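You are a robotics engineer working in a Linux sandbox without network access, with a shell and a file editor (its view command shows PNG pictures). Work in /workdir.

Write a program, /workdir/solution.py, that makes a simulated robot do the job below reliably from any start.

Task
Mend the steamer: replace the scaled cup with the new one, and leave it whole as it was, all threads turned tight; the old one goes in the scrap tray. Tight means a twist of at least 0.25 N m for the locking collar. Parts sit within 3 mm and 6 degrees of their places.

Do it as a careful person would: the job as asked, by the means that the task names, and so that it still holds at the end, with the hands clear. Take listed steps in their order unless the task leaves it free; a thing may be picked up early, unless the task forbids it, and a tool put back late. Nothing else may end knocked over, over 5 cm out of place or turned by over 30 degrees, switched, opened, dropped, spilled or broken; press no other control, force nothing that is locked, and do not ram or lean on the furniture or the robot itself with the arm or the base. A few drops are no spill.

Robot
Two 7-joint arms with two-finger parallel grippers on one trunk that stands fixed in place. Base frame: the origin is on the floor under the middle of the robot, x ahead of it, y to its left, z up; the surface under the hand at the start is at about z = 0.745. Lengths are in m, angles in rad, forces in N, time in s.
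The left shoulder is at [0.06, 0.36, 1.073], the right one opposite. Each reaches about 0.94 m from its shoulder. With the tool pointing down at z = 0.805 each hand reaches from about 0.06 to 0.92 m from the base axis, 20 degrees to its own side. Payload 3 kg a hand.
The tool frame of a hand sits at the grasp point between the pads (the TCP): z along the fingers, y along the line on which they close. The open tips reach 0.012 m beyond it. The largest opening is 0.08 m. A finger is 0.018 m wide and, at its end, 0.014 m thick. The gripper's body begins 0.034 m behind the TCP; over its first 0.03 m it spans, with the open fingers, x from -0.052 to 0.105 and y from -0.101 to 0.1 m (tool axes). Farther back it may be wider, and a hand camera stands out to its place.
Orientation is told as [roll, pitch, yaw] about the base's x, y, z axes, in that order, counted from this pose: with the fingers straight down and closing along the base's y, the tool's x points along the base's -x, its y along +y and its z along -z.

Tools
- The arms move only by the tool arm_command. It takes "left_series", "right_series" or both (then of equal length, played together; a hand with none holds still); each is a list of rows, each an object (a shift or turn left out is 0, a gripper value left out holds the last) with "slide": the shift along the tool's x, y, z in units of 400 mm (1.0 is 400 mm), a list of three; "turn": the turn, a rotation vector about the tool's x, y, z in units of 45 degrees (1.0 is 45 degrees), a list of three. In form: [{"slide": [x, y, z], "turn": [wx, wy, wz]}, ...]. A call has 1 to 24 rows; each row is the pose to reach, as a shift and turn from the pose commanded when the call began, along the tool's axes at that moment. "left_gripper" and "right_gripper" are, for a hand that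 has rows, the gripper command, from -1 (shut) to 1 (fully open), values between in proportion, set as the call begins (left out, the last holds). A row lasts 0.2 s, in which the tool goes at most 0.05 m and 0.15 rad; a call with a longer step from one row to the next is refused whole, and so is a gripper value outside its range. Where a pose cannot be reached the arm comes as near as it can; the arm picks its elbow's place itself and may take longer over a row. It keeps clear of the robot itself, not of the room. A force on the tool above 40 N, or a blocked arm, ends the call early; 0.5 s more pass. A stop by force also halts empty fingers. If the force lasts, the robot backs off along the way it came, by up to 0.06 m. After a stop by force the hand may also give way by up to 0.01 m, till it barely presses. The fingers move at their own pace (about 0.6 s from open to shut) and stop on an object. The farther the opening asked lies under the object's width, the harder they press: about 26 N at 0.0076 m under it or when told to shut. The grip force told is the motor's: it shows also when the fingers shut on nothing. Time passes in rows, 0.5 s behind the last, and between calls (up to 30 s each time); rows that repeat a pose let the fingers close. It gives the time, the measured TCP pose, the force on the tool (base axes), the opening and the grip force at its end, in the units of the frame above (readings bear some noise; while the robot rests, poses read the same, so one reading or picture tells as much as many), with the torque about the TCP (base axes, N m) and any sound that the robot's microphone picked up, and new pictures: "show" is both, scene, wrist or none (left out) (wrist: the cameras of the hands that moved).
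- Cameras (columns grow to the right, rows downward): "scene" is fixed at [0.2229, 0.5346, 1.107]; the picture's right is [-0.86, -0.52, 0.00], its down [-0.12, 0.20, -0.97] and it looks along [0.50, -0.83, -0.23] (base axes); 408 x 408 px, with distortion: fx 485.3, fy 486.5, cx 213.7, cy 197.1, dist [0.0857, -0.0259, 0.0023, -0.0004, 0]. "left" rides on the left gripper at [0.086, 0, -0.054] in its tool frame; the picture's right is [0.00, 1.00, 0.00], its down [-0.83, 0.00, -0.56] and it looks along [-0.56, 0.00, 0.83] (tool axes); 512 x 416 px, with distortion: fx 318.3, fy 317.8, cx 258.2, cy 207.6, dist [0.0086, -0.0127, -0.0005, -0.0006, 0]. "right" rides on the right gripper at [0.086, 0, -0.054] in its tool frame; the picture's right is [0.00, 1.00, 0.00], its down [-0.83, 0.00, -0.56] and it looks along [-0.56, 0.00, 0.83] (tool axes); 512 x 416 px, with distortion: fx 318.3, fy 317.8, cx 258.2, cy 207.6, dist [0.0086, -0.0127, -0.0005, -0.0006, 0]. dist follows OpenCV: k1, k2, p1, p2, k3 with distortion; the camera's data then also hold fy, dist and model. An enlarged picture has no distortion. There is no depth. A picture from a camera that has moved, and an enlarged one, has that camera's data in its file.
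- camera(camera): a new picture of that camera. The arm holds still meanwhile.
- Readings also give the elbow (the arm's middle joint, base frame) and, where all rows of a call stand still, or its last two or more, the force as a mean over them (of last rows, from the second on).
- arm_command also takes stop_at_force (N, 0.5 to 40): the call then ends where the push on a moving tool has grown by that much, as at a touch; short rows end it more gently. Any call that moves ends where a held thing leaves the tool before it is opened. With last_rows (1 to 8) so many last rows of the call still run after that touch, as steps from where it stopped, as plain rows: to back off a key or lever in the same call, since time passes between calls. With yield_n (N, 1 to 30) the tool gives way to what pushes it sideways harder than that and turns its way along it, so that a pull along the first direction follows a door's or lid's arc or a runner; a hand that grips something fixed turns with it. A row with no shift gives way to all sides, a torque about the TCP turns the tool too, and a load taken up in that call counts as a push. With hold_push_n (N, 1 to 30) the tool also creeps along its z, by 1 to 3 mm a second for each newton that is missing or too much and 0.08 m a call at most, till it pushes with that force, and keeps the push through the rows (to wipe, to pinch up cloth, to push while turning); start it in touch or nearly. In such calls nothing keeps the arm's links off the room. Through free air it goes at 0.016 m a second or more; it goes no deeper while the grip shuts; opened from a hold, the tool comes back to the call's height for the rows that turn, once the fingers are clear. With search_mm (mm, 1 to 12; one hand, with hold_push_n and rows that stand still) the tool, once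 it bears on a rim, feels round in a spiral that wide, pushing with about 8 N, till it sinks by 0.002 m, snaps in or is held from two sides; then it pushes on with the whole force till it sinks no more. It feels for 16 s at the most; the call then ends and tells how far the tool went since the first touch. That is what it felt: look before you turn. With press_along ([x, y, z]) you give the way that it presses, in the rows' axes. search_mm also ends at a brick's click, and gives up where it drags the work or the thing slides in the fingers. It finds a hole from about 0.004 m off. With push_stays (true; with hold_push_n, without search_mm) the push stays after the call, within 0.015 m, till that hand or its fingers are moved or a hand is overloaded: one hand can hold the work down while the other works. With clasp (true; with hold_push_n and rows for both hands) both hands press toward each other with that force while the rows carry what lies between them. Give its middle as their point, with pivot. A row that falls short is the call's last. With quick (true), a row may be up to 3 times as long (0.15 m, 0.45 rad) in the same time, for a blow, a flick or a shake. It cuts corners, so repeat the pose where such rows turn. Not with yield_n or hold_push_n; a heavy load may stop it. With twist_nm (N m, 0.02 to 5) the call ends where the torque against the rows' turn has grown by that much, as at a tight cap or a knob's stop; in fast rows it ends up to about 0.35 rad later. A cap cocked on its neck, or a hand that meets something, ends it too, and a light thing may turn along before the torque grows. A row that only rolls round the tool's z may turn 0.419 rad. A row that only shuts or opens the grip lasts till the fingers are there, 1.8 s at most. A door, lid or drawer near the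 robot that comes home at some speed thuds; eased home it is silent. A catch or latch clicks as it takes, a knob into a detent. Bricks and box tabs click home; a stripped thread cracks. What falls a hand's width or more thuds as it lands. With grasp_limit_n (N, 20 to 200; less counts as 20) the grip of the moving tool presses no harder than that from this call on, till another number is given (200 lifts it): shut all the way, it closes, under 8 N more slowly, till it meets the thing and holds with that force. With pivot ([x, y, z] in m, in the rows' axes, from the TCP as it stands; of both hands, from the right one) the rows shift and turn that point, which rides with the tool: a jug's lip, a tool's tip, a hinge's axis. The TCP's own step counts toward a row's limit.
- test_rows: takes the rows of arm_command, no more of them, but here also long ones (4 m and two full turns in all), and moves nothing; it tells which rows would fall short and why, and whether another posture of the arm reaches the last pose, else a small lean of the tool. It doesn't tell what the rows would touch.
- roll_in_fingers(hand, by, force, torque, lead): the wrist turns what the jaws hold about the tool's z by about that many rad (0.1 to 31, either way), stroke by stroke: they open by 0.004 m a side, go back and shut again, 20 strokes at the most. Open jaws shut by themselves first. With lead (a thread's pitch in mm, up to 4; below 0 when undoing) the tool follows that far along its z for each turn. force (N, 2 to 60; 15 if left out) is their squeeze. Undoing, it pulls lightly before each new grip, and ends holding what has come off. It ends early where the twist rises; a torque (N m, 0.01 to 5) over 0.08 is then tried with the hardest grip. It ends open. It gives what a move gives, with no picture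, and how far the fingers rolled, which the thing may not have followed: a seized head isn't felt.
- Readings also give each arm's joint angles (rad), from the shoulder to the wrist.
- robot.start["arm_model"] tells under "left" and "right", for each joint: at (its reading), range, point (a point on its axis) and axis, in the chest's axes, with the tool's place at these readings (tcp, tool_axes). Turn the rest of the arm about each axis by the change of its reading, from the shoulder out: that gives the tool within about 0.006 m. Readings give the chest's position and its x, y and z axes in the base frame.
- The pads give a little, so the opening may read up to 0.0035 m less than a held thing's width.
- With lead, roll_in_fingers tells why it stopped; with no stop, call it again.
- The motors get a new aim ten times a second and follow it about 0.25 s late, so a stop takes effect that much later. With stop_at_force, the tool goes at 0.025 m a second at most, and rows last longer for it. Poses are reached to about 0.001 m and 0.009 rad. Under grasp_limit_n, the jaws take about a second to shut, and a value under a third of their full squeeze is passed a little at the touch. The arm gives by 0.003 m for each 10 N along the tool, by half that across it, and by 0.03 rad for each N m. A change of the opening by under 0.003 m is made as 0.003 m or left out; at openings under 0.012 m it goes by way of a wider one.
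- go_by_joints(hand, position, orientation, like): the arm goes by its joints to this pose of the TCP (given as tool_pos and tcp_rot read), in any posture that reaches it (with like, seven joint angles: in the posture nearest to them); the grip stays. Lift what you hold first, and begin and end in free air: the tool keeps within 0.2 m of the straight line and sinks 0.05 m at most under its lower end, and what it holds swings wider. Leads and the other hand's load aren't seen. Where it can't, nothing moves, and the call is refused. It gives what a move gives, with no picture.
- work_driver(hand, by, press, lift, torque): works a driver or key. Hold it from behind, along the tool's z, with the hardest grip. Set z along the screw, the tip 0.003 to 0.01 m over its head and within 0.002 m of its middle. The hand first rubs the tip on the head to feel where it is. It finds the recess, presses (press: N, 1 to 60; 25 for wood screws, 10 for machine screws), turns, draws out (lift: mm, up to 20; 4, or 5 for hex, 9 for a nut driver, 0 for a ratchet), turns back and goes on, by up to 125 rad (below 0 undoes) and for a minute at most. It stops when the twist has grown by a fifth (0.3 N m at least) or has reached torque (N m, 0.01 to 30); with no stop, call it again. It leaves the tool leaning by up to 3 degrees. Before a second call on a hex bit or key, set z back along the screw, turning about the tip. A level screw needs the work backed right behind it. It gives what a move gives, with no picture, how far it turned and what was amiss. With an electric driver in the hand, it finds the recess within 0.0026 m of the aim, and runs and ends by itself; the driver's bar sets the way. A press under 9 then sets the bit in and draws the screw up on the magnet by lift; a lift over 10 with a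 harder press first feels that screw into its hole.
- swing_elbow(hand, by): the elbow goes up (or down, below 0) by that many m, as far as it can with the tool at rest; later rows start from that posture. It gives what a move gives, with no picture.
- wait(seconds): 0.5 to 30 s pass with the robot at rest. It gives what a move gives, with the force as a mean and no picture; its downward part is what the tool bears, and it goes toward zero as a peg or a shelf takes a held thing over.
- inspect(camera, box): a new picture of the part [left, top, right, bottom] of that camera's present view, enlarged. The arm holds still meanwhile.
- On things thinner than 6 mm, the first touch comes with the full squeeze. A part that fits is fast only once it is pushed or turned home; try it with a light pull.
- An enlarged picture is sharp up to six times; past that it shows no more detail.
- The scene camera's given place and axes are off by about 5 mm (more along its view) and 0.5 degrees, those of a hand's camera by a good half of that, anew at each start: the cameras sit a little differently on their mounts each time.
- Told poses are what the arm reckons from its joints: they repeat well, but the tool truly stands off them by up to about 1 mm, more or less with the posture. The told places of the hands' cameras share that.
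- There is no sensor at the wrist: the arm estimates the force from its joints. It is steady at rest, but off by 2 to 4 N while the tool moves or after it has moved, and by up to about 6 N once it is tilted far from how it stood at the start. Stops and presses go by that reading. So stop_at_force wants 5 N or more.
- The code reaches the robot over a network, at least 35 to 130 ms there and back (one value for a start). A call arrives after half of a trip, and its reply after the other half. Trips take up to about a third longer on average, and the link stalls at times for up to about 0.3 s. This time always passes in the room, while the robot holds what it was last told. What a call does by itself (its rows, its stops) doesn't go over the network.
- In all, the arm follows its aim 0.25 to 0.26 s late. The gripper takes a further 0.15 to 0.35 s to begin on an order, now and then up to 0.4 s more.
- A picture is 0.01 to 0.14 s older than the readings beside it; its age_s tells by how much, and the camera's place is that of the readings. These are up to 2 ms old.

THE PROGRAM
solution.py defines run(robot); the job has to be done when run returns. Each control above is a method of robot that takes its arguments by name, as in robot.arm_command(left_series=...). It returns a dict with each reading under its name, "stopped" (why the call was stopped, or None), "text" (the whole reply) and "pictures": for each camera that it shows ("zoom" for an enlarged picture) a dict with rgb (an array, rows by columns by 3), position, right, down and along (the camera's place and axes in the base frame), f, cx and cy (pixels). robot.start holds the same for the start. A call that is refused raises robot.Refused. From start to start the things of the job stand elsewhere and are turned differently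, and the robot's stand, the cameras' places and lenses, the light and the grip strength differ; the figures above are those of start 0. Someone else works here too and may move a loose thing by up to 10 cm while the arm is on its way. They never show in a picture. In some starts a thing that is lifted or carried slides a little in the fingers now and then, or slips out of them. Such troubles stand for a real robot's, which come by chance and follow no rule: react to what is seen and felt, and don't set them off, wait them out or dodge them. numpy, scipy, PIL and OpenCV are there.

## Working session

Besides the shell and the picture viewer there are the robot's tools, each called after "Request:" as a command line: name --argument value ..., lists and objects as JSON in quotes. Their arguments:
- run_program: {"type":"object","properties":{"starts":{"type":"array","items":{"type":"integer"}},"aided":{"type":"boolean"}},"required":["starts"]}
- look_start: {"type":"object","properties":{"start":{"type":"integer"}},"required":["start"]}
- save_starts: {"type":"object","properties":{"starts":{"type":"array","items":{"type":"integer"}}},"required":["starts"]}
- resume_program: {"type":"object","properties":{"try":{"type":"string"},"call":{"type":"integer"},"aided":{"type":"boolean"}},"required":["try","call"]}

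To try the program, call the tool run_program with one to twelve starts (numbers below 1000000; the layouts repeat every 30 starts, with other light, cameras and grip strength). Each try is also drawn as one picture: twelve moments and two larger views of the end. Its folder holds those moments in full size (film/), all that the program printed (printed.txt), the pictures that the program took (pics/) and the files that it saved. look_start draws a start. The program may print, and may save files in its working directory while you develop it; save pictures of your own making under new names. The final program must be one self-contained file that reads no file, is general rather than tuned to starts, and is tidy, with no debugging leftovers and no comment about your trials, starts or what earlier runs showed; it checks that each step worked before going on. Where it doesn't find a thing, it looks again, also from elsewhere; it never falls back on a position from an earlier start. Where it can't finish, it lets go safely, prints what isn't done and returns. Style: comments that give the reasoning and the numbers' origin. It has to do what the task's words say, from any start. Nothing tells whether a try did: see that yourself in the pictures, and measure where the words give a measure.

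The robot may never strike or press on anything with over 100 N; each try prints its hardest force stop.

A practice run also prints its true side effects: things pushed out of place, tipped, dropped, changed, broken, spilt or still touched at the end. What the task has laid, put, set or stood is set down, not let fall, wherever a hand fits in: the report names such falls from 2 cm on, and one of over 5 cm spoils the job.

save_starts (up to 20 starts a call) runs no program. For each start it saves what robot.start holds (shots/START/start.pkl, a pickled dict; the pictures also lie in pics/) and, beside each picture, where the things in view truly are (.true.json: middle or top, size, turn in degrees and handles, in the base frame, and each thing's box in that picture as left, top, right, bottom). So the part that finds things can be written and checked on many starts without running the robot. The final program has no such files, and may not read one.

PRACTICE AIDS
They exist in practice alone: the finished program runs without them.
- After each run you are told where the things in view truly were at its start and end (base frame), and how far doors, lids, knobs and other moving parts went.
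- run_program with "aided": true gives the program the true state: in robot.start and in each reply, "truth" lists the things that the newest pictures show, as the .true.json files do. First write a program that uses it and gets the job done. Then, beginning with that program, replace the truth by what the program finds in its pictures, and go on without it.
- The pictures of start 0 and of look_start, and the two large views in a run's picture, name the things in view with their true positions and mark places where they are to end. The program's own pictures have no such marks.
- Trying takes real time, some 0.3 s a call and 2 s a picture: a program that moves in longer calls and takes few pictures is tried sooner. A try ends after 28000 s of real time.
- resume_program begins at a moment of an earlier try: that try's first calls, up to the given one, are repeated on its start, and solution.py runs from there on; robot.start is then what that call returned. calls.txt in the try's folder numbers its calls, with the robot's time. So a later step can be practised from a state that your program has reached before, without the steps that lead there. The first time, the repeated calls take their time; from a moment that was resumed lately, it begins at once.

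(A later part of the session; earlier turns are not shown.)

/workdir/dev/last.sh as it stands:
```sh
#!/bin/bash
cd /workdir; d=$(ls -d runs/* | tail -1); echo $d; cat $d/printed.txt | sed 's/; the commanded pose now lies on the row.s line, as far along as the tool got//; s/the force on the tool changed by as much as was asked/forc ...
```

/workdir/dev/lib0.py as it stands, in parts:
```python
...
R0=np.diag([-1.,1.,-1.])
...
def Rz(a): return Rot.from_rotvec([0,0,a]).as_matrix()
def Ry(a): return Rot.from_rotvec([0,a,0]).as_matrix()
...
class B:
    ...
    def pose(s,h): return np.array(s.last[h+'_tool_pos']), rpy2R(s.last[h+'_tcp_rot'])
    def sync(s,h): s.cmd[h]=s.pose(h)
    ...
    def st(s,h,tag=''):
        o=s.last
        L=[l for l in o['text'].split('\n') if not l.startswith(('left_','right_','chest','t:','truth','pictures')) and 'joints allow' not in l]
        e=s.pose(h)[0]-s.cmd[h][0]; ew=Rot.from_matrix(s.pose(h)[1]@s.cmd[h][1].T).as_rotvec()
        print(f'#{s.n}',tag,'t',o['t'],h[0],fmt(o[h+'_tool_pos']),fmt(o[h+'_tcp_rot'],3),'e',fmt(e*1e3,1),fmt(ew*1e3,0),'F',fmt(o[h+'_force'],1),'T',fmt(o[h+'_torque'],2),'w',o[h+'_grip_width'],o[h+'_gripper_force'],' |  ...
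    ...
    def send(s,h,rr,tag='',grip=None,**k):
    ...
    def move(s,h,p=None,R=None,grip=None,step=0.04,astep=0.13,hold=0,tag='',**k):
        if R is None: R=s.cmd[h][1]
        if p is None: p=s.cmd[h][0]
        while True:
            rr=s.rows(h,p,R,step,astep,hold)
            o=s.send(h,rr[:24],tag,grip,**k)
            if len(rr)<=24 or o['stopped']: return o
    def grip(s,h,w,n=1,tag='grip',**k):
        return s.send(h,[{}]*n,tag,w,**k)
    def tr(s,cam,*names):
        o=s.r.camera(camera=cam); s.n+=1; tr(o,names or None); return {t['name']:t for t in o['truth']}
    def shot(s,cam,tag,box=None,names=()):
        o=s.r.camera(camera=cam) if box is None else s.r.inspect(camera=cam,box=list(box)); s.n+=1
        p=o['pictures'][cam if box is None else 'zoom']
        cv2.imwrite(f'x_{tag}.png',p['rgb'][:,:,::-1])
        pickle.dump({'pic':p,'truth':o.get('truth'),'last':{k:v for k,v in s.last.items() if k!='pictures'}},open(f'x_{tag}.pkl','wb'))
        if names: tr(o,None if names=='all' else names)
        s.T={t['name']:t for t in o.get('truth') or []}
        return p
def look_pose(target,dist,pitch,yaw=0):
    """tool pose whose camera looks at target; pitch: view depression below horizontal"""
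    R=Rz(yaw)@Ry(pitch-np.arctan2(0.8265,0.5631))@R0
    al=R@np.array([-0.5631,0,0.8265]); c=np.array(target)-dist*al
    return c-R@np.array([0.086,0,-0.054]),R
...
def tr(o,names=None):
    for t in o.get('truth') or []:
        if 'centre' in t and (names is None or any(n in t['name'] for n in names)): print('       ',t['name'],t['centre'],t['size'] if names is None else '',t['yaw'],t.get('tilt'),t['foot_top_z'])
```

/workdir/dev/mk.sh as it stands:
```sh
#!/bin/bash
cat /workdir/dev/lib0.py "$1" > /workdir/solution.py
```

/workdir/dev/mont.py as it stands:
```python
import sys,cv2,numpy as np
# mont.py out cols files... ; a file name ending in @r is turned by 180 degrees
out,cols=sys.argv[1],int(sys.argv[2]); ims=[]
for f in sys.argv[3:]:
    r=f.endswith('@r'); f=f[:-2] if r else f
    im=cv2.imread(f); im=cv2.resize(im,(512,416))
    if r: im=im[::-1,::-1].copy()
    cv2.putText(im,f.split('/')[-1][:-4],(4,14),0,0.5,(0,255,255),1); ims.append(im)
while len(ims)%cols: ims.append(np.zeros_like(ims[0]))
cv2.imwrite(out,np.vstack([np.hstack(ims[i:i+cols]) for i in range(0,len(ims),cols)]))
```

```bash
cd /workdir; dev/last.sh | head -18| cut -c1-200;  d=$(ls -d runs/* | tail -1); python3 dev/mont.py dev/m.png 3 $d/x_e{0,0r,1,2,3,4}.png@r
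```

```text
runs/014_start12
#1  t 126.4 r [0.6590 0.0101 0.9068] [0.002 0.000 2.363] e [0.0 0.1 -1.2] [-1 1 3] F [-0.9 1.5 0.2] T [-0.05 -0.14 -0.04] w 0.0542 35.5 
        locking collar [0.659, 0.01, 0.886]  -151.0 0 [0.849, 0.922]
        steamer base [0.659, 0.01, 0.796]  -87.0 0 [0.754, 0.839]
#3  t 128.0 r [0.6594 0.0098 0.9719] [0.002 -0.002 2.361] e [0.4 -0.2 -1.1] [-0 3 1] F [-1.2 -0.3 1.4] T [-0.02 -0.11 0.02] w 0.0542 36.0 
        new cup [0.635, 0.272, 0.781] [0.052, 0.052, 0.054] -37.0 0 [0.754, 0.808]
        herb basket [0.659, 0.009, 0.851] [0.05, 0.05, 0.028] -87.0 0 [0.837, 0.865]
        vent lid [0.659, 0.009, 0.872] [0.05, 0.05, 0.027] -87.0 0 [0.859, 0.886]
        locking collar [0.659, 0.01, 0.951] [0.074, 0.074, 0.073] -151.0 0 [0.914, 0.987]
        face hood [0.458, 0.261, 0.789] [0.124, 0.124, 0.089] -90.0 0 [0.745, 0.834]
        scaled cup [0.659, 0.01, 0.826] [0.052, 0.052, 0.054] -87.0 0 [0.799, 0.853]
        steamer base [0.659, 0.01, 0.796] [0.128, 0.128, 0.085] -87.0 0 [0.754, 0.839]
        grey work board [0.64, -0.01, 0.749] [0.68, 0.3, 0.009] -90.0 0 [0.745, 0.754]
        leaflet [0.915, -0.09, 0.878] [0.42, 0.193, 0.265] -89.0 0 [0.745, 1.01]
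        scrap tray [0.575, -0.265, 0.765] [0.13, 0.11, 0.022] -90.0 0 [0.754, 0.776]
#6  t 132.6 r [0.6590 0.0103 0.9722] [0.005 0.000 0.007] e [0.0 0.3 -0.8] [5 0 7] F [-0.8 0.9 -0.2] T [-0.02 -0.01 0.06] w 0.0542 35.7 
#7  t 134.4 r [0.5005 -0.1213 0.9715] [0.005 0.000 0.007] e [0.5 -1.3 -1.5] [5 0 7] F [-0.4 0.8 1.0] T [0.10 0.12 0.12] w 0.0542 35.3 
#8  t 136.2 r [0.5002 -0.1199 0.8104] [0.002 0.004 0.000] e [0.2 0.1 2.4] [2 4 -0] F [-0.7 0.9 2.8] T [-0.08 -0.17 0.18] w 0.0542 36.5 stops so far: 1, the hardest at 40 N | stopped in row 5 (right ha
```

View /workdir/dev/m.png

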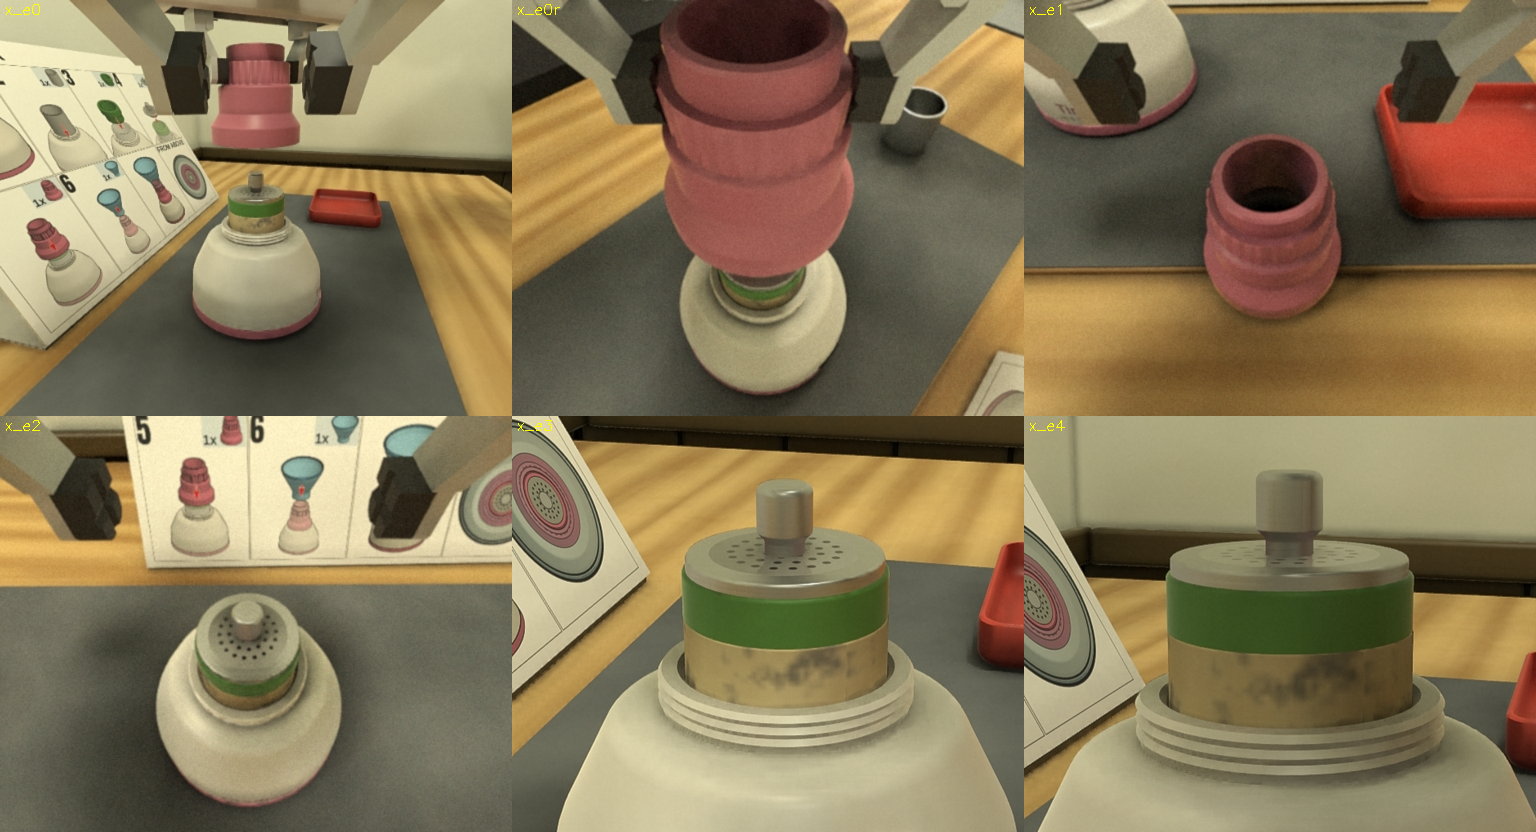

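```bash
cd /workdir; tail -1 runs/014_start12/calls.txt; sed -i "s/and 'joints allow' not in l\]/and 'joints allow' not in l and 'stops so far' not in l]/" dev/lib0.py; cat > dev/e10.py <<'E'
def run(robot):
    b=B(robot)
    S=np.array([0.659,0.0095,0.754])
    b.cmd['right']=(b.pose('right')[0],Ry(0.009)@R0)
    b.verbose=False
    b.move('right',S+[0,0,0.15],R0,grip=0.07)
    b.verbose=True
    b.move('right',S+[0,0,0.113],step=0.01,hold=1)
    b.grip('right',0,grasp_limit_n=200); b.shot('right','f0'); b.shot('left','f0l',(190,150,330,260))
    b.move('right',S+[0,0,0.118],step=0.002,hold=2); b.tr('left','basket','lid','scaled','base')
    b.move('right',S+[0,0,0.15],step=0.01,hold=1); b.shot('left','f1l',(170,130,350,330),names=['basket','lid','scaled','base']); b.shot('right','f1')
    b.verbose=False
    b.move('right',[0.56,-0.12,0.904])
    b.move('right',[0.58,-0.12,0.80])
    b.verbose=True
    b.move('right',[0.58,-0.12,0.775],step=0.004,stop_at_force=5)
    b.verbose=False
    b.grip('right',0.07)
    b.move('right',[0.58,-0.12,0.84]); b.shot('right','f2',names=['basket','lid'])
    b.move('right',[0.58,-0.12,0.92])
    b.move('right',S+[0,0,0.15]); b.shot('right','f3')
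    b.verbose=True
    b.move('right',S+[0,0,0.099],step=0.01,hold=1)
    b.grip('right',0)
    b.move('right',S+[0,0,0.104],step=0.002,hold=2); b.tr('left','scaled','base')
    b.move('right',S+[0,0,0.16],step=0.01,hold=1); b.shot('left','f4l',(170,130,350,330),names=['scaled','base']); b.shot('right','f4')
    b.verbose=False
    b.move('right',[0.575,-0.265,0.914])
    b.move('right',[0.575,-0.265,0.825])
    b.verbose=True
    b.move('right',[0.575,-0.265,0.80],step=0.004,stop_at_force=5)
    b.verbose=False
    b.grip('right',0.07)
    b.move('right',[0.575,-0.265,0.92]); b.shot('right','f5',names=['scaled'])
    b.move('right',S+[0,0,0.15]); b.shot('right','f6')
    p,R=look_pose(S+[0,0,0.1],0.25,0.3,1.0)
    b.move('right',p,R)
    N=np.array([0.635,0.272,0.754])
    b.move('left',N+[0,0,0.2],R0,grip=0.08)
    b.move('left',N+[0,0,0.11],R0); b.shot('left','f7')
    b.verbose=True
    b.move('left',N+[0,0,0.054],step=0.02,hold=1)
    b.grip('left',0)
    b.move('left',N+[0,0,0.16]); b.shot('left','f8',names=['new'])
    b.move('left',S+[0,0,0.15],hold=1); b.shot('left','f9',names=['new','base']); b.shot('right','f9r',(170,130,350,330))
E
dev/mk.sh dev/e10.py
```

```text
158 143.6 s inspect
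```

Request:
resume_program --try "014_start12" --call 158 --aided true

```text
start 12: the program ran to its end; ended at 191 s after 45 calls; force stops 1, the hardest at 40 N; side effects: st cup is still touched; picture: runs/015_start12/film.png
truly, at the start (base frame, m): new cup middle [0.635, 0.272, 0.781], turned -37.0 degrees; vent lid middle [0.66, 0.01, 0.872], turned -90.0 degrees; locking collar middle [0.66, 0.01, 0.866], turned -90.0 degrees; face hood middle [0.66, 0.01, 0.935], turned -90.0 degrees; scrap top [0.575, -0.265, 0.758], turned -90.0 degrees; scrap tray middle [0.575, -0.265, 0.765], turned -90.0 degrees; steamer base middle [0.66, 0.01, 0.796], turned -90.0 degrees; leaflet middle [0.915, -0.09, 0.878], turned -89.0 degrees; grey work board middle [0.64, -0.01, 0.749], turned -90.0 degrees
truly, at the end (base frame, m): new cup middle [0.659, 0.009, 0.877], turned -37.0 degrees; herb basket middle [0.581, -0.119, 0.768], turned -87.0 degrees; vent lid middle [0.581, -0.119, 0.789], turned -87.0 degrees; locking collar middle [0.5, -0.12, 0.79], turned 73.0 degrees; face hood middle [0.458, 0.261, 0.789], turned -90.0 degrees; steamer base middle [0.659, 0.01, 0.796], turned -87.0 degrees; grey work board middle [0.64, -0.01, 0.749], turned -90.0 degrees; scrap tray middle [0.575, -0.265, 0.765], turned -90.0 degrees; leaflet middle [0.915, -0.09, 0.878], turned -89.0 degrees
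[0.895, 0.923]
        scaled cup [0.659, 0.01, 0.826]  -87.0 0 [0.799, 0.853]
        steamer base [0.659, 0.01, 0.796]  -87.0 0 [0.754, 0.839]
#13  t 156.1 r [0.5803 -0.1188 0.7841] [0.002 -0.003 -0.002] e [0.3 1.2 9.1] [2 -3 -2] F [-0.9 1.4 1.4] T [-0.07 0.00 0.20] w 0.05 36.5 stopped in row 6 (right hand): the force on the tool changed by as much as was asked; the commanded pose now lies on the row's line, as far along as the tool got
        herb basket [0.581, -0.119, 0.768]  -87.0 0 [0.754, 0.782]
        vent lid [0.581, -0.119, 0.789]  -87.0 0 [0.776, 0.803]
#20  t 163.0 r [0.6589 0.0102 0.8534] [0.003 -0.003 -0.002] e [-0.1 0.7 0.4] [3 -3 -2] F [-1.5 -0.3 1.7] T [0.08 -0.19 0.35] w 0.07 0.1 
#21 grip t 164.7 r [0.6589 0.0101 0.8535] [0.003 -0.003 -0.002] e [-0.1 0.6 0.5] [3 -3 -2] F [-1.6 -0.6 1.9] T [0.11 -0.24 0.34] w 0.0512 36.0 
#22  t 166.2 r [0.6589 0.0101 0.8580] [0.003 -0.003 -0.002] e [-0.1 0.6 0.0] [3 -3 -2] F [-1.7 0.3 0.3] T [0.02 -0.23 0.16] w 0.0512 36.4 
        scaled cup [0.659, 0.01, 0.83]  -87.0 0 [0.803, 0.858]
        steamer base [0.659, 0.01, 0.796]  -87.0 0 [0.754, 0.839]
#24  t 168.2 r [0.6589 0.0098 0.9144] [0.003 -0.003 -0.002] e [-0.1 0.3 0.4] [3 -3 -2] F [-0.8 0.0 -1.0] T [0.12 -0.18 0.06] w 0.0512 35.8 
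        scaled cup [0.659, 0.01, 0.887]  -87.0 0 [0.86, 0.914]
        steamer base [0.659, 0.01, 0.796]  -87.0 0 [0.754, 0.839]
#29  t 173.3 r [0.5758 -0.2637 0.8124] [0.003 -0.005 -0.002] e [0.8 1.3 12.4] [3 -5 -2] F [-0.5 0.2 1.3] T [-0.03 0.08 0.10] w 0.0512 35.7 stopped in row 5 (right hand): the force on the tool changed by as much as was asked; the commanded pose now lies on the row's line, as far along as the tool got
        scaled cup [0.575, -0.264, 0.785]  -87.0 0 [0.758, 0.812]
#39  t 186.2 l [0.6353 0.2722 0.8077] [0.000 0.002 0.003] e [0.3 0.2 -0.3] [-0 2 3] F [-0.7 1.4 -0.2] T [0.02 -0.14 -0.01] w 0.08 0.0 
#40 grip t 187.9 l [0.6353 0.2721 0.8081] [0.000 0.002 0.003] e [0.3 0.1 0.1] [-0 2 3] F [-0.1 1.1 -0.3] T [-0.05 -0.03 -0.05] w 0.0515 36.2 
#41  t 189.0 l [0.6347 0.2719 0.9135] [0.002 0.002 0.003] e [-0.3 -0.1 -0.5] [2 2 3] F [0.4 0.2 0.7] T [0.10 -0.04 0.03] w 0.0515 35.5 
        new cup [0.635, 0.272, 0.886]  -37.0 0 [0.859, 0.913]
#43  t 191.3 l [0.6589 0.0091 0.9035] [0.000 0.002 0.002] e [-0.1 -0.4 -0.5] [-0 2 2] F [-0.3 0.3 2.6] T [0.04 -0.15 0.14] w 0.0515 35.7 
        new cup [0.659, 0.009, 0.876]  -37.0 0 [0.849, 0.904]
        steamer base [0.659, 0.01, 0.796]  -87.0 0 [0.754, 0.839]
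```

```bash
cd /workdir; dev/last.sh | head -22| cut -c1-200;  d=$(ls -d runs/* | tail -1); python3 dev/mont.py dev/m.png 4 $d/x_f{0l,1l,1,2,3,4l,4,5,6,7,9,9r}.png@r
```

```text
runs/015_start12
#2  t 146.4 r [0.6586 0.0101 0.8670] [0.004 -0.003 -0.002] e [-0.4 0.6 0.0] [4 -3 -2] F [-1.6 2.1 2.6] T [-0.14 -0.03 0.10] w 0.07 0.1 
#3 grip t 148.1 r [0.6586 0.0101 0.8673] [0.004 -0.003 -0.002] e [-0.4 0.6 0.3] [4 -3 -2] F [-1.4 2.0 2.6] T [-0.12 -0.03 0.12] w 0.05 35.5 
#6  t 149.8 r [0.6587 0.0101 0.8720] [0.004 -0.003 -0.002] e [-0.3 0.6 0.0] [4 -3 -2] F [-1.5 -0.2 -0.4] T [0.10 -0.01 -0.06] w 0.05 35.8 
        herb basket [0.659, 0.01, 0.856]  -87.0 0 [0.842, 0.87]
        vent lid [0.659, 0.01, 0.877]  -87.0 0 [0.864, 0.891]
        scaled cup [0.659, 0.01, 0.826]  -87.0 0 [0.799, 0.853]
        steamer base [0.659, 0.01, 0.796]  -87.0 0 [0.754, 0.839]
#8  t 151.4 r [0.6589 0.0105 0.9036] [0.004 -0.003 -0.002] e [-0.1 1.0 -0.4] [4 -3 -2] F [-0.5 0.6 -0.5] T [-0.01 -0.02 0.08] w 0.05 35.7 
        herb basket [0.66, 0.01, 0.888]  -87.0 0 [0.873, 0.902]
        vent lid [0.66, 0.01, 0.909]  -87.0 0 [0.895, 0.923]
        scaled cup [0.659, 0.01, 0.826]  -87.0 0 [0.799, 0.853]
        steamer base [0.659, 0.01, 0.796]  -87.0 0 [0.754, 0.839]
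#13  t 156.1 r [0.5803 -0.1188 0.7841] [0.002 -0.003 -0.002] e [0.3 1.2 9.1] [2 -3 -2] F [-0.9 1.4 1.4] T [-0.07 0.00 0.20] w 0.05 36.5 stopped in row 6 (right hand): force
        herb basket [0.581, -0.119, 0.768]  -87.0 0 [0.754, 0.782]
        vent lid [0.581, -0.119, 0.789]  -87.0 0 [0.776, 0.803]
#20  t 163.0 r [0.6589 0.0102 0.8534] [0.003 -0.003 -0.002] e [-0.1 0.7 0.4] [3 -3 -2] F [-1.5 -0.3 1.7] T [0.08 -0.19 0.35] w 0.07 0.1 
#21 grip t 164.7 r [0.6589 0.0101 0.8535] [0.003 -0.003 -0.002] e [-0.1 0.6 0.5] [3 -3 -2] F [-1.6 -0.6 1.9] T [0.11 -0.24 0.34] w 0.0512 36.0 
#22  t 166.2 r [0.6589 0.0101 0.8580] [0.003 -0.003 -0.002] e [-0.1 0.6 0.0] [3 -3 -2] F [-1.7 0.3 0.3] T [0.02 -0.23 0.16] w 0.0512 36.4 
        scaled cup [0.659, 0.01, 0.83]  -87.0 0 [0.803, 0.858]
        steamer base [0.659, 0.01, 0.796]  -87.0 0 [0.754, 0.839]
#24  t 168.2 r [0.6589 0.0098 0.9144] [0.003 -0.003 -0.002] e [-0.1 0.3 0.4] [3 -3 -2] F [-0.8 0.0 -1.0] T [0.12 -0.18 0.06] w 0.0512 35.8 
```

View /workdir/dev/m.png

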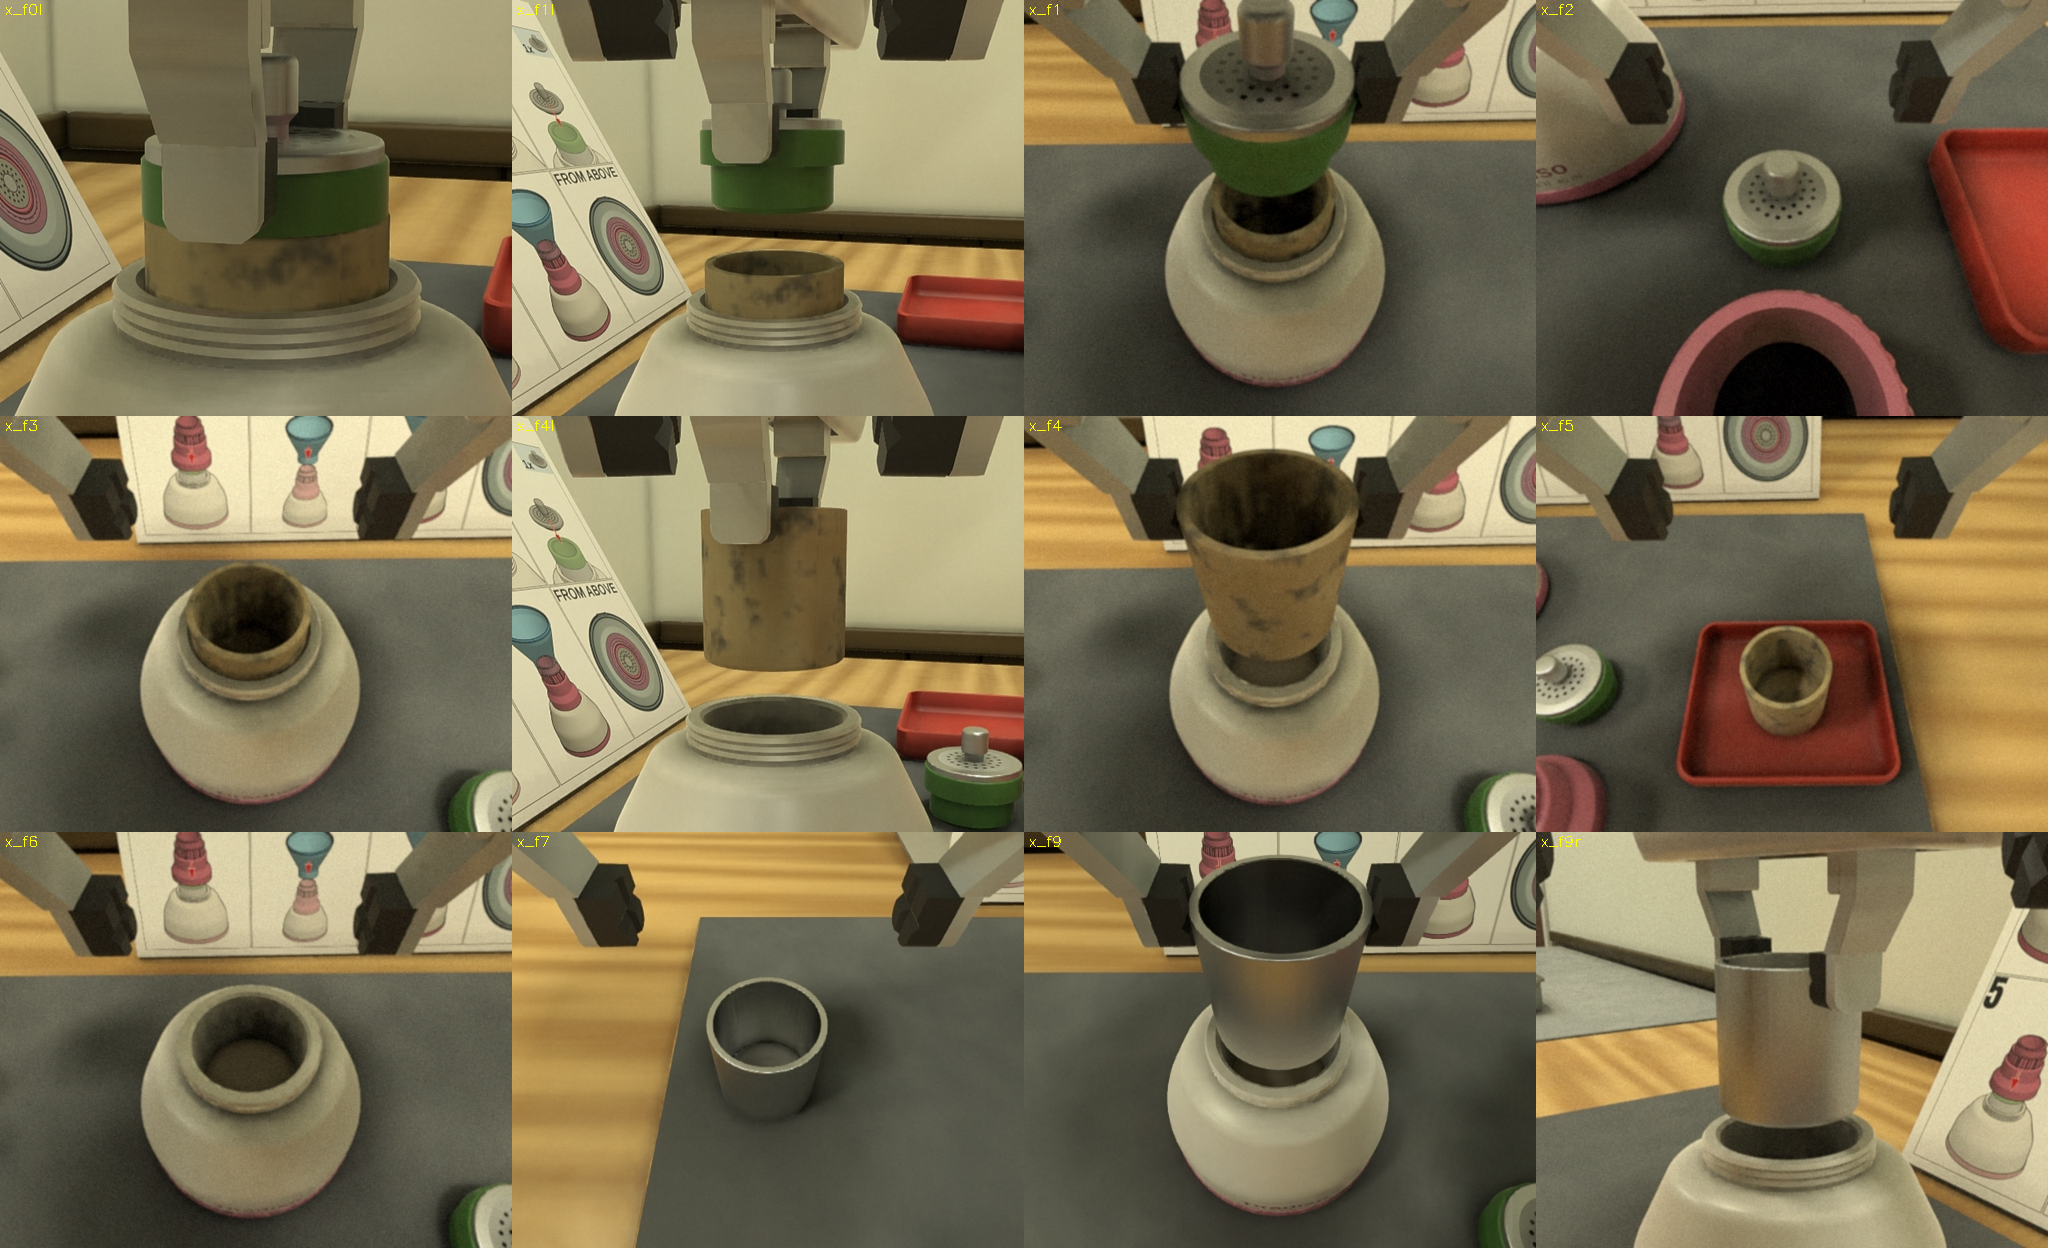

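```bash
cd /workdir; tail -1 runs/015_start12/calls.txt; cat > dev/e11.py <<'E'
def roll(a,n,dz=0): return [{'turn':[0,0,-a*(i+1)/n/(np.pi/4)],'slide':[0,0,-dz*(i+1)/n/0.4]} for i in range(n)]
def tol(b,h,S,z0,z1,name,cam,offs):
    for dx,dy in offs:
        b.verbose=False
        b.move(h,S+[dx,dy,z0],hold=1)
        b.verbose=True
        b.move(h,S+[dx,dy,z1],step=0.003,stop_at_force=6,tag=f'{name} {dx} {dy}')
        b.tr(cam,name,'base')
        b.verbose=False
        b.move(h,S+[dx,dy,z0],step=0.01)
def run(robot):
    b=B(robot)
    S=np.array([0.659,0.0097,0.754])
    b.cmd['left']=(np.array([0.659,0.0095,0.904]),R0)
    tol(b,'left',S,0.145,0.128,'new','right',[(0.001,0),(0.002,0),(0,0.002),(0,-0.003)])
    b.move('left',S+[0,0,0.145],hold=1); b.verbose=True
    b.move('left',S+[0,0,0.09],step=0.004,stop_at_force=6)
    b.grip('left',0.07); b.tr('right','new','base')
    b.verbose=False
    b.move('left',S+[0,0,0.15]); b.shot('left','g0')
    p,R=look_pose(S+[0,0,0.1],0.25,0.3,-1.3)
    b.move('left',S+[0,0.05,0.2]);b.move('left',p,R)
    b.sync('right')
    P=np.array([0.5806,-0.119,0.784])
    b.move('right',P+[0,0,0.12],R0,grip=0.07)
    b.verbose=True
    b.move('right',P,step=0.02,hold=1)
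    b.grip('right',0)
    b.move('right',P+[0,0,0.12]); b.move('right',S+[0,0,0.135],hold=1); b.shot('right','g1',names=['basket','new'])
    tol(b,'right',S,0.135,0.12,'basket','left',[(0.001,0),(0.002,0),(0,0.002),(0,-0.003)])
    b.move('right',S+[0,0,0.135],hold=1); b.verbose=True
    b.move('right',S+[0,0,0.10],step=0.004,stop_at_force=6)
    b.grip('right',0.07); b.tr('left','basket','lid','new','base')
    b.verbose=False
    b.move('right',S+[0,0,0.17]); b.shot('right','g2')
    P=np.array([0.5,-0.12,0.812])
    b.move('right',P+[0,0,0.12],R0,grip=0.08)
    b.move('right',P,step=0.02,hold=1)
    b.grip('right',0)
    b.move('right',P+[0,0,0.16]); b.move('right',S+[0,0,0.215],Rz(2.3)@R0,hold=1); b.shot('right','g3',names=['collar','base'])
E
dev/mk.sh dev/e11.py
```

```text
203 191.4 s inspect
```

Request:
resume_program --try "015_start12" --call 203 --aided true

```text
start 12: the program ran to its end; ended at 258 s after 58 calls; force stops 0; side effects: st collar is still touched; picture: runs/016_start12/film.png
truly, at the start (base frame, m): new cup middle [0.635, 0.272, 0.781], turned -37.0 degrees; vent lid middle [0.66, 0.01, 0.872], turned -90.0 degrees; locking collar middle [0.66, 0.01, 0.866], turned -90.0 degrees; face hood middle [0.66, 0.01, 0.935], turned -90.0 degrees; scrap top [0.575, -0.265, 0.758], turned -90.0 degrees; scrap tray middle [0.575, -0.265, 0.765], turned -90.0 degrees; steamer base middle [0.66, 0.01, 0.796], turned -90.0 degrees; leaflet middle [0.915, -0.09, 0.878], turned -89.0 degrees; grey work board middle [0.64, -0.01, 0.749], turned -90.0 degrees
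truly, at the end (base frame, m): new cup middle [0.659, 0.01, 0.826], turned -37.0 degrees; herb basket middle [0.659, 0.01, 0.851], turned -88.0 degrees; vent lid middle [0.659, 0.01, 0.872], turned -87.0 degrees; locking collar middle [0.659, 0.009, 0.947], turned -155.0 degrees; face hood middle [0.458, 0.261, 0.789], turned -90.0 degrees; scaled cup middle [0.575, -0.264, 0.785], turned -87.0 degrees; scrap top [0.575, -0.265, 0.758], turned -90.0 degrees; steamer base middle [0.659, 0.01, 0.796], turned -87.0 degrees; grey work board middle [0.64, -0.01, 0.749], turned -90.0 degrees; leaflet middle [0.915, -0.09, 0.878], turned -89.0 degrees; scrap tray middle [0.575, -0.265, 0.765], turned -90.0 degrees
.002] e [0.3 -0.7 -0.4] [-2 -2 -2] F [-0.2 1.7 2.1] T [-0.15 -0.10 0.02] w 0.05 36.6 
        new cup [0.659, 0.01, 0.826]  -37.0 0 [0.799, 0.853]
        herb basket [0.659, 0.009, 0.872]  -87.0 0 [0.858, 0.886]
#32 basket 0.001 0 t 227.9 r [0.6601 0.0097 0.8738] [-0.002 0.000 -0.002] e [0.1 -0.0 -0.2] [-2 0 -2] F [-1.4 0.5 2.5] T [0.05 -0.09 0.21] w 0.05 35.9 
        herb basket [0.66, 0.01, 0.857]  -87.0 0 [0.843, 0.871]
        steamer base [0.659, 0.01, 0.796]  -87.0 0 [0.754, 0.839]
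#36 basket 0.002 0 t 231.6 r [0.6610 0.0103 0.8812] [-0.002 0.000 -0.002] e [0.0 0.6 7.2] [-2 0 -2] F [-0.7 0.0 1.1] T [0.05 -0.12 0.25] w 0.0498 35.7 stopped in row 6 (right hand): the force on the tool changed by as much as was asked; the commanded pose now lies on the row's line, as far along as the tool got
        herb basket [0.661, 0.01, 0.865]  -88.0 2 [0.85, 0.88]
        steamer base [0.659, 0.01, 0.796]  -87.0 0 [0.754, 0.839]
#40 basket 0 0.002 t 235.2 r [0.6588 0.0113 0.8738] [-0.002 0.000 -0.002] e [-0.2 -0.4 -0.2] [-2 0 -2] F [-1.7 0.2 1.7] T [0.07 -0.26 0.26] w 0.0498 35.2 
        herb basket [0.659, 0.011, 0.857]  -88.0 2 [0.842, 0.872]
        steamer base [0.659, 0.01, 0.796]  -87.0 0 [0.754, 0.839]
#44 basket 0 -0.003 t 238.8 r [0.6594 0.0066 0.8833] [-0.002 0.000 -0.002] e [0.4 -0.1 9.3] [-2 0 -2] F [-1.0 0.4 1.4] T [0.03 -0.19 0.19] w 0.0498 35.1 stopped in row 5 (right hand): the force on the tool changed by as much as was asked; the commanded pose now lies on the row's line, as far along as the tool got
        herb basket [0.66, 0.006, 0.867]  -88.0 2 [0.852, 0.882]
        steamer base [0.659, 0.01, 0.796]  -87.0 0 [0.754, 0.839]
#48  t 242.6 r [0.6590 0.0102 0.8674] [-0.002 0.000 -0.002] e [0.0 0.5 13.4] [-2 0 -2] F [0.3 1.1 1.4] T [-0.04 0.01 0.18] w 0.0498 35.4 stopped in row 8 (right hand): the force on the tool changed by as much as was asked; the commanded pose now lies on the row's line, as far along as the tool got
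#49 grip t 243.8 r [0.6591 0.0102 0.8673] [-0.002 0.000 -0.002] e [0.1 0.5 -0.1] [-2 0 -2] F [0.3 1.3 1.9] T [-0.05 0.02 0.19] w 0.0698 0.0 
        new cup [0.659, 0.01, 0.826]  -37.0 0 [0.799, 0.853]
        herb basket [0.659, 0.01, 0.851]  -88.0 0 [0.837, 0.865]
        vent lid [0.659, 0.01, 0.872]  -87.0 0 [0.859, 0.886]
        steamer base [0.659, 0.01, 0.796]  -87.0 0 [0.754, 0.839]
        locking collar [0.659, 0.009, 0.947]  -155.0 0 [0.911, 0.984]
        steamer base [0.659, 0.01, 0.796]  -87.0 0 [0.754, 0.839]
```

```bash
cd /workdir; dev/last.sh | head -28| cut -c1-200
```

```text
runs/016_start12
#2 new 0.001 0 t 194.1 l [0.6600 0.0094 0.8894] [0.002 0.002 0.003] e [0.0 -0.3 7.4] [2 2 3] F [-0.1 0.5 1.0] T [0.12 0.13 -0.05] w 0.0515 36.6 stopped in row 6 (left hand): force
        new cup [0.66, 0.009, 0.862]  -37.0 0 [0.835, 0.889]
        steamer base [0.659, 0.01, 0.796]  -87.0 0 [0.754, 0.839]
#6 new 0.002 0 t 197.7 l [0.6606 0.0098 0.8903] [0.002 0.002 0.003] e [-0.4 0.1 8.3] [2 2 3] F [-0.6 1.4 0.8] T [-0.05 0.00 -0.05] w 0.0515 36.0 stopped in row 6 (left hand): force
        new cup [0.66, 0.01, 0.863]  -37.0 0 [0.836, 0.891]
        steamer base [0.659, 0.01, 0.796]  -87.0 0 [0.754, 0.839]
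#10 new 0 0.002 t 201.2 l [0.6592 0.0104 0.8823] [-0.002 0.002 0.002] e [0.2 -1.3 0.3] [-2 2 2] F [-1.7 -1.1 1.5] T [-0.28 -0.09 0.00] w 0.0515 36.2 
        new cup [0.659, 0.01, 0.855]  -37.0 0 [0.828, 0.882]
        steamer base [0.659, 0.01, 0.796]  -87.0 0 [0.754, 0.839]
#14 new 0 -0.003 t 204.6 l [0.6591 0.0068 0.8921] [0.002 0.002 0.003] e [0.1 0.1 10.1] [2 2 3] F [3.3 2.2 1.0] T [-0.04 0.31 0.10] w 0.0515 35.5 stopped in row 5 (left hand): force
        new cup [0.659, 0.007, 0.865]  -37.0 0 [0.838, 0.892]
        steamer base [0.659, 0.01, 0.796]  -87.0 0 [0.754, 0.839]
#18  t 209.7 l [0.6595 0.0099 0.8532] [0.000 0.002 0.003] e [0.5 0.2 9.2] [-0 2 3] F [0.4 0.1 2.0] T [0.21 0.03 -0.05] w 0.0515 36.3 stopped in row 13 (left hand): force
#19 grip t 210.8 l [0.6595 0.0099 0.8532] [0.000 0.000 0.003] e [0.5 0.2 0.0] [0 0 3] F [-0.2 0.1 2.2] T [0.24 -0.03 -0.08] w 0.0695 0.1 
        new cup [0.659, 0.01, 0.826]  -37.0 0 [0.799, 0.853]
        steamer base [0.659, 0.01, 0.796]  -87.0 0 [0.754, 0.839]
#26  t 220.5 r [0.5807 -0.1193 0.7842] [-0.002 0.000 -0.004] e [0.1 -0.3 0.2] [-2 0 -4] F [-1.0 0.0 1.1] T [0.02 -0.15 0.25] w 0.0703 0.2 
#27 grip t 222.2 r [0.5806 -0.1192 0.7844] [-0.002 0.000 -0.002] e [0.0 -0.2 0.4] [-2 0 -2] F [-1.2 0.3 1.6] T [0.00 -0.13 0.21] w 0.05 36.3 
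#28  t 223.5 r [0.5802 -0.1191 0.9044] [-0.002 0.000 -0.004] e [-0.4 -0.1 0.4] [-2 0 -4] F [-0.5 0.4 2.1] T [0.02 -0.08 0.05] w 0.05 35.6 
#29  t 225.2 r [0.6593 0.0090 0.8886] [-0.002 -0.002 -0.002] e [0.3 -0.7 -0.4] [-2 -2 -2] F [-0.2 1.7 2.1] T [-0.15 -0.10 0.02] w 0.05 36.6 
        new cup [0.659, 0.01, 0.826]  -37.0 0 [0.799, 0.853]
        herb basket [0.659, 0.009, 0.872]  -87.0 0 [0.858, 0.886]
#32 basket 0.001 0 t 227.9 r [0.6601 0.0097 0.8738] [-0.002 0.000 -0.002] e [0.1 -0.0 -0.2] [-2 0 -2] F [-1.4 0.5 2.5] T [0.05 -0.09 0.21] w 0.05 35.9 
        herb basket [0.66, 0.01, 0.857]  -87.0 0 [0.843, 0.871]
        steamer base [0.659, 0.01, 0.796]  -87.0 0 [0.754, 0.839]
#36 basket 0.002 0 t 231.6 r [0.6610 0.0103 0.8812] [-0.002 0.000 -0.002] e [0.0 0.6 7.2] [-2 0 -2] F [-0.7 0.0 1.1] T [0.05 -0.12 0.25] w 0.0498 35.7 stopped in row 6 (right hand): force
        herb basket [0.661, 0.01, 0.865]  -88.0 2 [0.85, 0.88]
```

```bash
cd /workdir; tail -1 runs/016_start12/calls.txt; cat > dev/e12.py <<'E'
def roll(a,n,dz=0): return [{'turn':[0,0,-a*(i+1)/n/(np.pi/4)],'slide':[0,0,-dz*(i+1)/n/0.4]} for i in range(n)]
def tol(b,h,S,z0,z1,name,cam,offs):
    for dx,dy in offs:
        b.verbose=False
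        b.move(h,S+[dx,dy,z0],hold=1)
        b.verbose=True
        b.move(h,S+[dx,dy,z1],step=0.004,stop_at_force=6,tag=f'{name} {dx} {dy}')
        b.tr(cam,name,'base')
        b.verbose=False
        b.move(h,S+[dx,dy,z0],step=0.01)
def run(robot):
    b=B(robot)
    S=np.array([0.659,0.0097,0.754])
    b.cmd['right']=(S+[0,0,0.215],Rz(2.3)@R0)
    tol(b,'right',S,0.18,0.13,'collar','left',[(0.001,0),(0.002,0),(0,-0.003)])
    b.move('right',S+[0,0,0.18],hold=1); b.verbose=True
    b.move('right',S+[0,0,0.13],step=0.004,stop_at_force=6); b.tr('left','collar','base','lid')
    for k in range(4):
        for i in range(4):
            o=b.send('right',roll(-0.9,4),'turn',hold_push_n=6,twist_nm=0.15)
            b.tr('left','collar')
            if o['stopped']: return
        b.verbose=False
        b.cmd['right']=(np.array([*S[:2],b.pose('right')[0][2]]),b.cmd['right'][1])
        b.grip('right',0.07)
        b.send('right',roll(3.6,9),'back')
        b.grip('right',0)
        b.verbose=True
E
dev/mk.sh dev/e12.py
```

```text
261 257.7 s camera
```

Request:
resume_program --try "016_start12" --call 261 --aided true

```text
start 12: the program ran to its end; ended at 283 s after 23 calls; force stops 0; side effects: st collar is still touched; picture: runs/017_start12/film.png
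truly, at the start (base frame, m): new cup middle [0.635, 0.272, 0.781], turned -37.0 degrees; vent lid middle [0.66, 0.01, 0.872], turned -90.0 degrees; locking collar middle [0.66, 0.01, 0.866], turned -90.0 degrees; face hood middle [0.66, 0.01, 0.935], turned -90.0 degrees; scrap top [0.575, -0.265, 0.758], turned -90.0 degrees; scrap tray middle [0.575, -0.265, 0.765], turned -90.0 degrees; steamer base middle [0.66, 0.01, 0.796], turned -90.0 degrees; leaflet middle [0.915, -0.09, 0.878], turned -89.0 degrees; grey work board middle [0.64, -0.01, 0.749], turned -90.0 degrees
truly, at the end (base frame, m): locking collar middle [0.658, 0.008, 0.874], turned -2.0 degrees; face hood middle [0.458, 0.261, 0.789], turned -90.0 degrees; scaled cup middle [0.575, -0.264, 0.785], turned -87.0 degrees; scrap top [0.575, -0.265, 0.758], turned -90.0 degrees; steamer base middle [0.657, 0.004, 0.796], turned -87.0 degrees; grey work board middle [0.64, -0.01, 0.749], turned -90.0 degrees; leaflet middle [0.915, -0.09, 0.878], turned -89.0 degrees; scrap tray middle [0.575, -0.265, 0.765], turned -90.0 degrees
 locking collar [0.659, 0.01, 0.872]  -155.0 0 [0.835, 0.908]
        steamer base [0.659, 0.01, 0.796]  -87.0 0 [0.754, 0.839]
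#6 collar 0.002 0 t 266.7 r [0.6608 0.0087 0.9045] [0.000 0.002 2.302] e [-0.2 -1.0 20.5] [-1 -1 2] F [-1.5 0.1 -0.1] T [0.06 -0.03 0.20] w 0.0542 36.2 stopped in row 10 (right hand): the force on the tool changed by as much as was asked; the commanded pose now lies on the row's line, as far along as the tool got
        locking collar [0.661, 0.008, 0.883]  -155.0 0 [0.846, 0.919]
        steamer base [0.659, 0.007, 0.796]  -87.0 0 [0.754, 0.839]
#10 collar 0 -0.003 t 271.9 r [0.6582 0.0078 0.8936] [0.000 0.002 2.302] e [-0.8 1.1 9.6] [-1 -1 2] F [-4.2 0.8 2.7] T [-0.05 -0.26 0.16] w 0.0542 36.1 stopped in row 12 (right hand): the force on the tool changed by as much as was asked; the commanded pose now lies on the row's line, as far along as the tool got
        locking collar [0.659, 0.007, 0.872]  -155.0 0 [0.835, 0.908]
        steamer base [0.659, 0.007, 0.796]  -87.0 0 [0.754, 0.839]
#14  t 276.7 r [0.6596 0.0087 0.9088] [0.002 0.004 2.302] e [0.6 -1.0 24.8] [-4 -1 2] F [-1.6 -0.1 2.8] T [-0.01 -0.04 0.21] w 0.0542 35.9 stopped in row 8 (right hand): the force on the tool changed by as much as was asked; the commanded pose now lies on the row's line, as far along as the tool got
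        vent lid [0.658, 0.005, 0.873]  -88.0 0 [0.859, 0.886]
        locking collar [0.66, 0.008, 0.887]  -155.0 0 [0.85, 0.924]
        steamer base [0.657, 0.004, 0.796]  -87.0 0 [0.754, 0.839]
#16 turn t 278.1 r [0.6593 0.0088 0.9056] [0.004 0.002 1.396] e [0.3 -0.9 -3.2] [-1 4 -4] F [-1.3 -0.2 3.0] T [-0.12 -0.09 0.17] w 0.0542 36.0 
        locking collar [0.659, 0.008, 0.884]  153.0 1 [0.846, 0.921]
#18 turn t 279.6 r [0.6597 0.0087 0.9031] [-0.007 0.003 0.494] e [0.7 -1.0 -5.7] [-8 -1 -6] F [-0.4 -2.0 2.4] T [-0.36 -0.01 0.16] w 0.0542 35.9 
        locking collar [0.658, 0.008, 0.881]  101.0 3 [0.842, 0.921]
#20 turn t 281.0 r [0.6593 0.0071 0.9001] [-0.002 -0.004 -0.407] e [0.3 -2.6 -8.7] [-3 -3 -7] F [0.3 -3.2 1.6] T [-0.29 -0.16 0.11] w 0.0542 36.0 
        locking collar [0.658, 0.008, 0.878]  50.0 4 [0.839, 0.918]
#22 turn t 283.1 r [0.6584 0.0086 0.8958] [-0.007 0.000 -1.309] e [-0.6 -1.1 -13.0] [-2 7 -9] F [-1.7 -0.7 1.7] T [-0.01 -0.21 0.21] w 0.0542 36.0 stopped in row 4 (right hand): the torque grew by the amount asked; the commanded pose is now the measured one
        locking collar [0.658, 0.008, 0.874]  -2.0 3 [0.836, 0.913]
```

```bash
cd /workdir; dev/last.sh | head -30| cut -c1-200
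```

```text
runs/017_start12
#2 collar 0.001 0 t 261.6 r [0.6588 0.0102 0.8935] [-0.004 0.000 2.302] e [-1.2 0.5 9.5] [3 -3 2] F [-4.1 -0.3 1.4] T [0.22 -0.16 0.19] w 0.0542 35.8 stopped in row 12 (right hand): force
        locking collar [0.659, 0.01, 0.872]  -155.0 0 [0.835, 0.908]
        steamer base [0.659, 0.01, 0.796]  -87.0 0 [0.754, 0.839]
#6 collar 0.002 0 t 266.7 r [0.6608 0.0087 0.9045] [0.000 0.002 2.302] e [-0.2 -1.0 20.5] [-1 -1 2] F [-1.5 0.1 -0.1] T [0.06 -0.03 0.20] w 0.0542 36.2 stopped in row 10 (right hand): force
        locking collar [0.661, 0.008, 0.883]  -155.0 0 [0.846, 0.919]
        steamer base [0.659, 0.007, 0.796]  -87.0 0 [0.754, 0.839]
#10 collar 0 -0.003 t 271.9 r [0.6582 0.0078 0.8936] [0.000 0.002 2.302] e [-0.8 1.1 9.6] [-1 -1 2] F [-4.2 0.8 2.7] T [-0.05 -0.26 0.16] w 0.0542 36.1 stopped in row 12 (right hand): force
        locking collar [0.659, 0.007, 0.872]  -155.0 0 [0.835, 0.908]
        steamer base [0.659, 0.007, 0.796]  -87.0 0 [0.754, 0.839]
#14  t 276.7 r [0.6596 0.0087 0.9088] [0.002 0.004 2.302] e [0.6 -1.0 24.8] [-4 -1 2] F [-1.6 -0.1 2.8] T [-0.01 -0.04 0.21] w 0.0542 35.9 stopped in row 8 (right hand): force
        vent lid [0.658, 0.005, 0.873]  -88.0 0 [0.859, 0.886]
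        locking collar [0.66, 0.008, 0.887]  -155.0 0 [0.85, 0.924]
        steamer base [0.657, 0.004, 0.796]  -87.0 0 [0.754, 0.839]
#16 turn t 278.1 r [0.6593 0.0088 0.9056] [0.004 0.002 1.396] e [0.3 -0.9 -3.2] [-1 4 -4] F [-1.3 -0.2 3.0] T [-0.12 -0.09 0.17] w 0.0542 36.0 
        locking collar [0.659, 0.008, 0.884]  153.0 1 [0.846, 0.921]
#18 turn t 279.6 r [0.6597 0.0087 0.9031] [-0.007 0.003 0.494] e [0.7 -1.0 -5.7] [-8 -1 -6] F [-0.4 -2.0 2.4] T [-0.36 -0.01 0.16] w 0.0542 35.9 
        locking collar [0.658, 0.008, 0.881]  101.0 3 [0.842, 0.921]
#20 turn t 281.0 r [0.6593 0.0071 0.9001] [-0.002 -0.004 -0.407] e [0.3 -2.6 -8.7] [-3 -3 -7] F [0.3 -3.2 1.6] T [-0.29 -0.16 0.11] w 0.0542 36.0 
        locking collar [0.658, 0.008, 0.878]  50.0 4 [0.839, 0.918]
#22 turn t 283.1 r [0.6584 0.0086 0.8958] [-0.007 0.000 -1.309] e [-0.6 -1.1 -13.0] [-2 7 -9] F [-1.7 -0.7 1.7] T [-0.01 -0.21 0.21] w 0.0542 36.0 stopped in row 4 (right hand): the torque grew by the
        locking collar [0.658, 0.008, 0.874]  -2.0 3 [0.836, 0.913]
284 283.2 s camera
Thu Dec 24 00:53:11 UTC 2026
```

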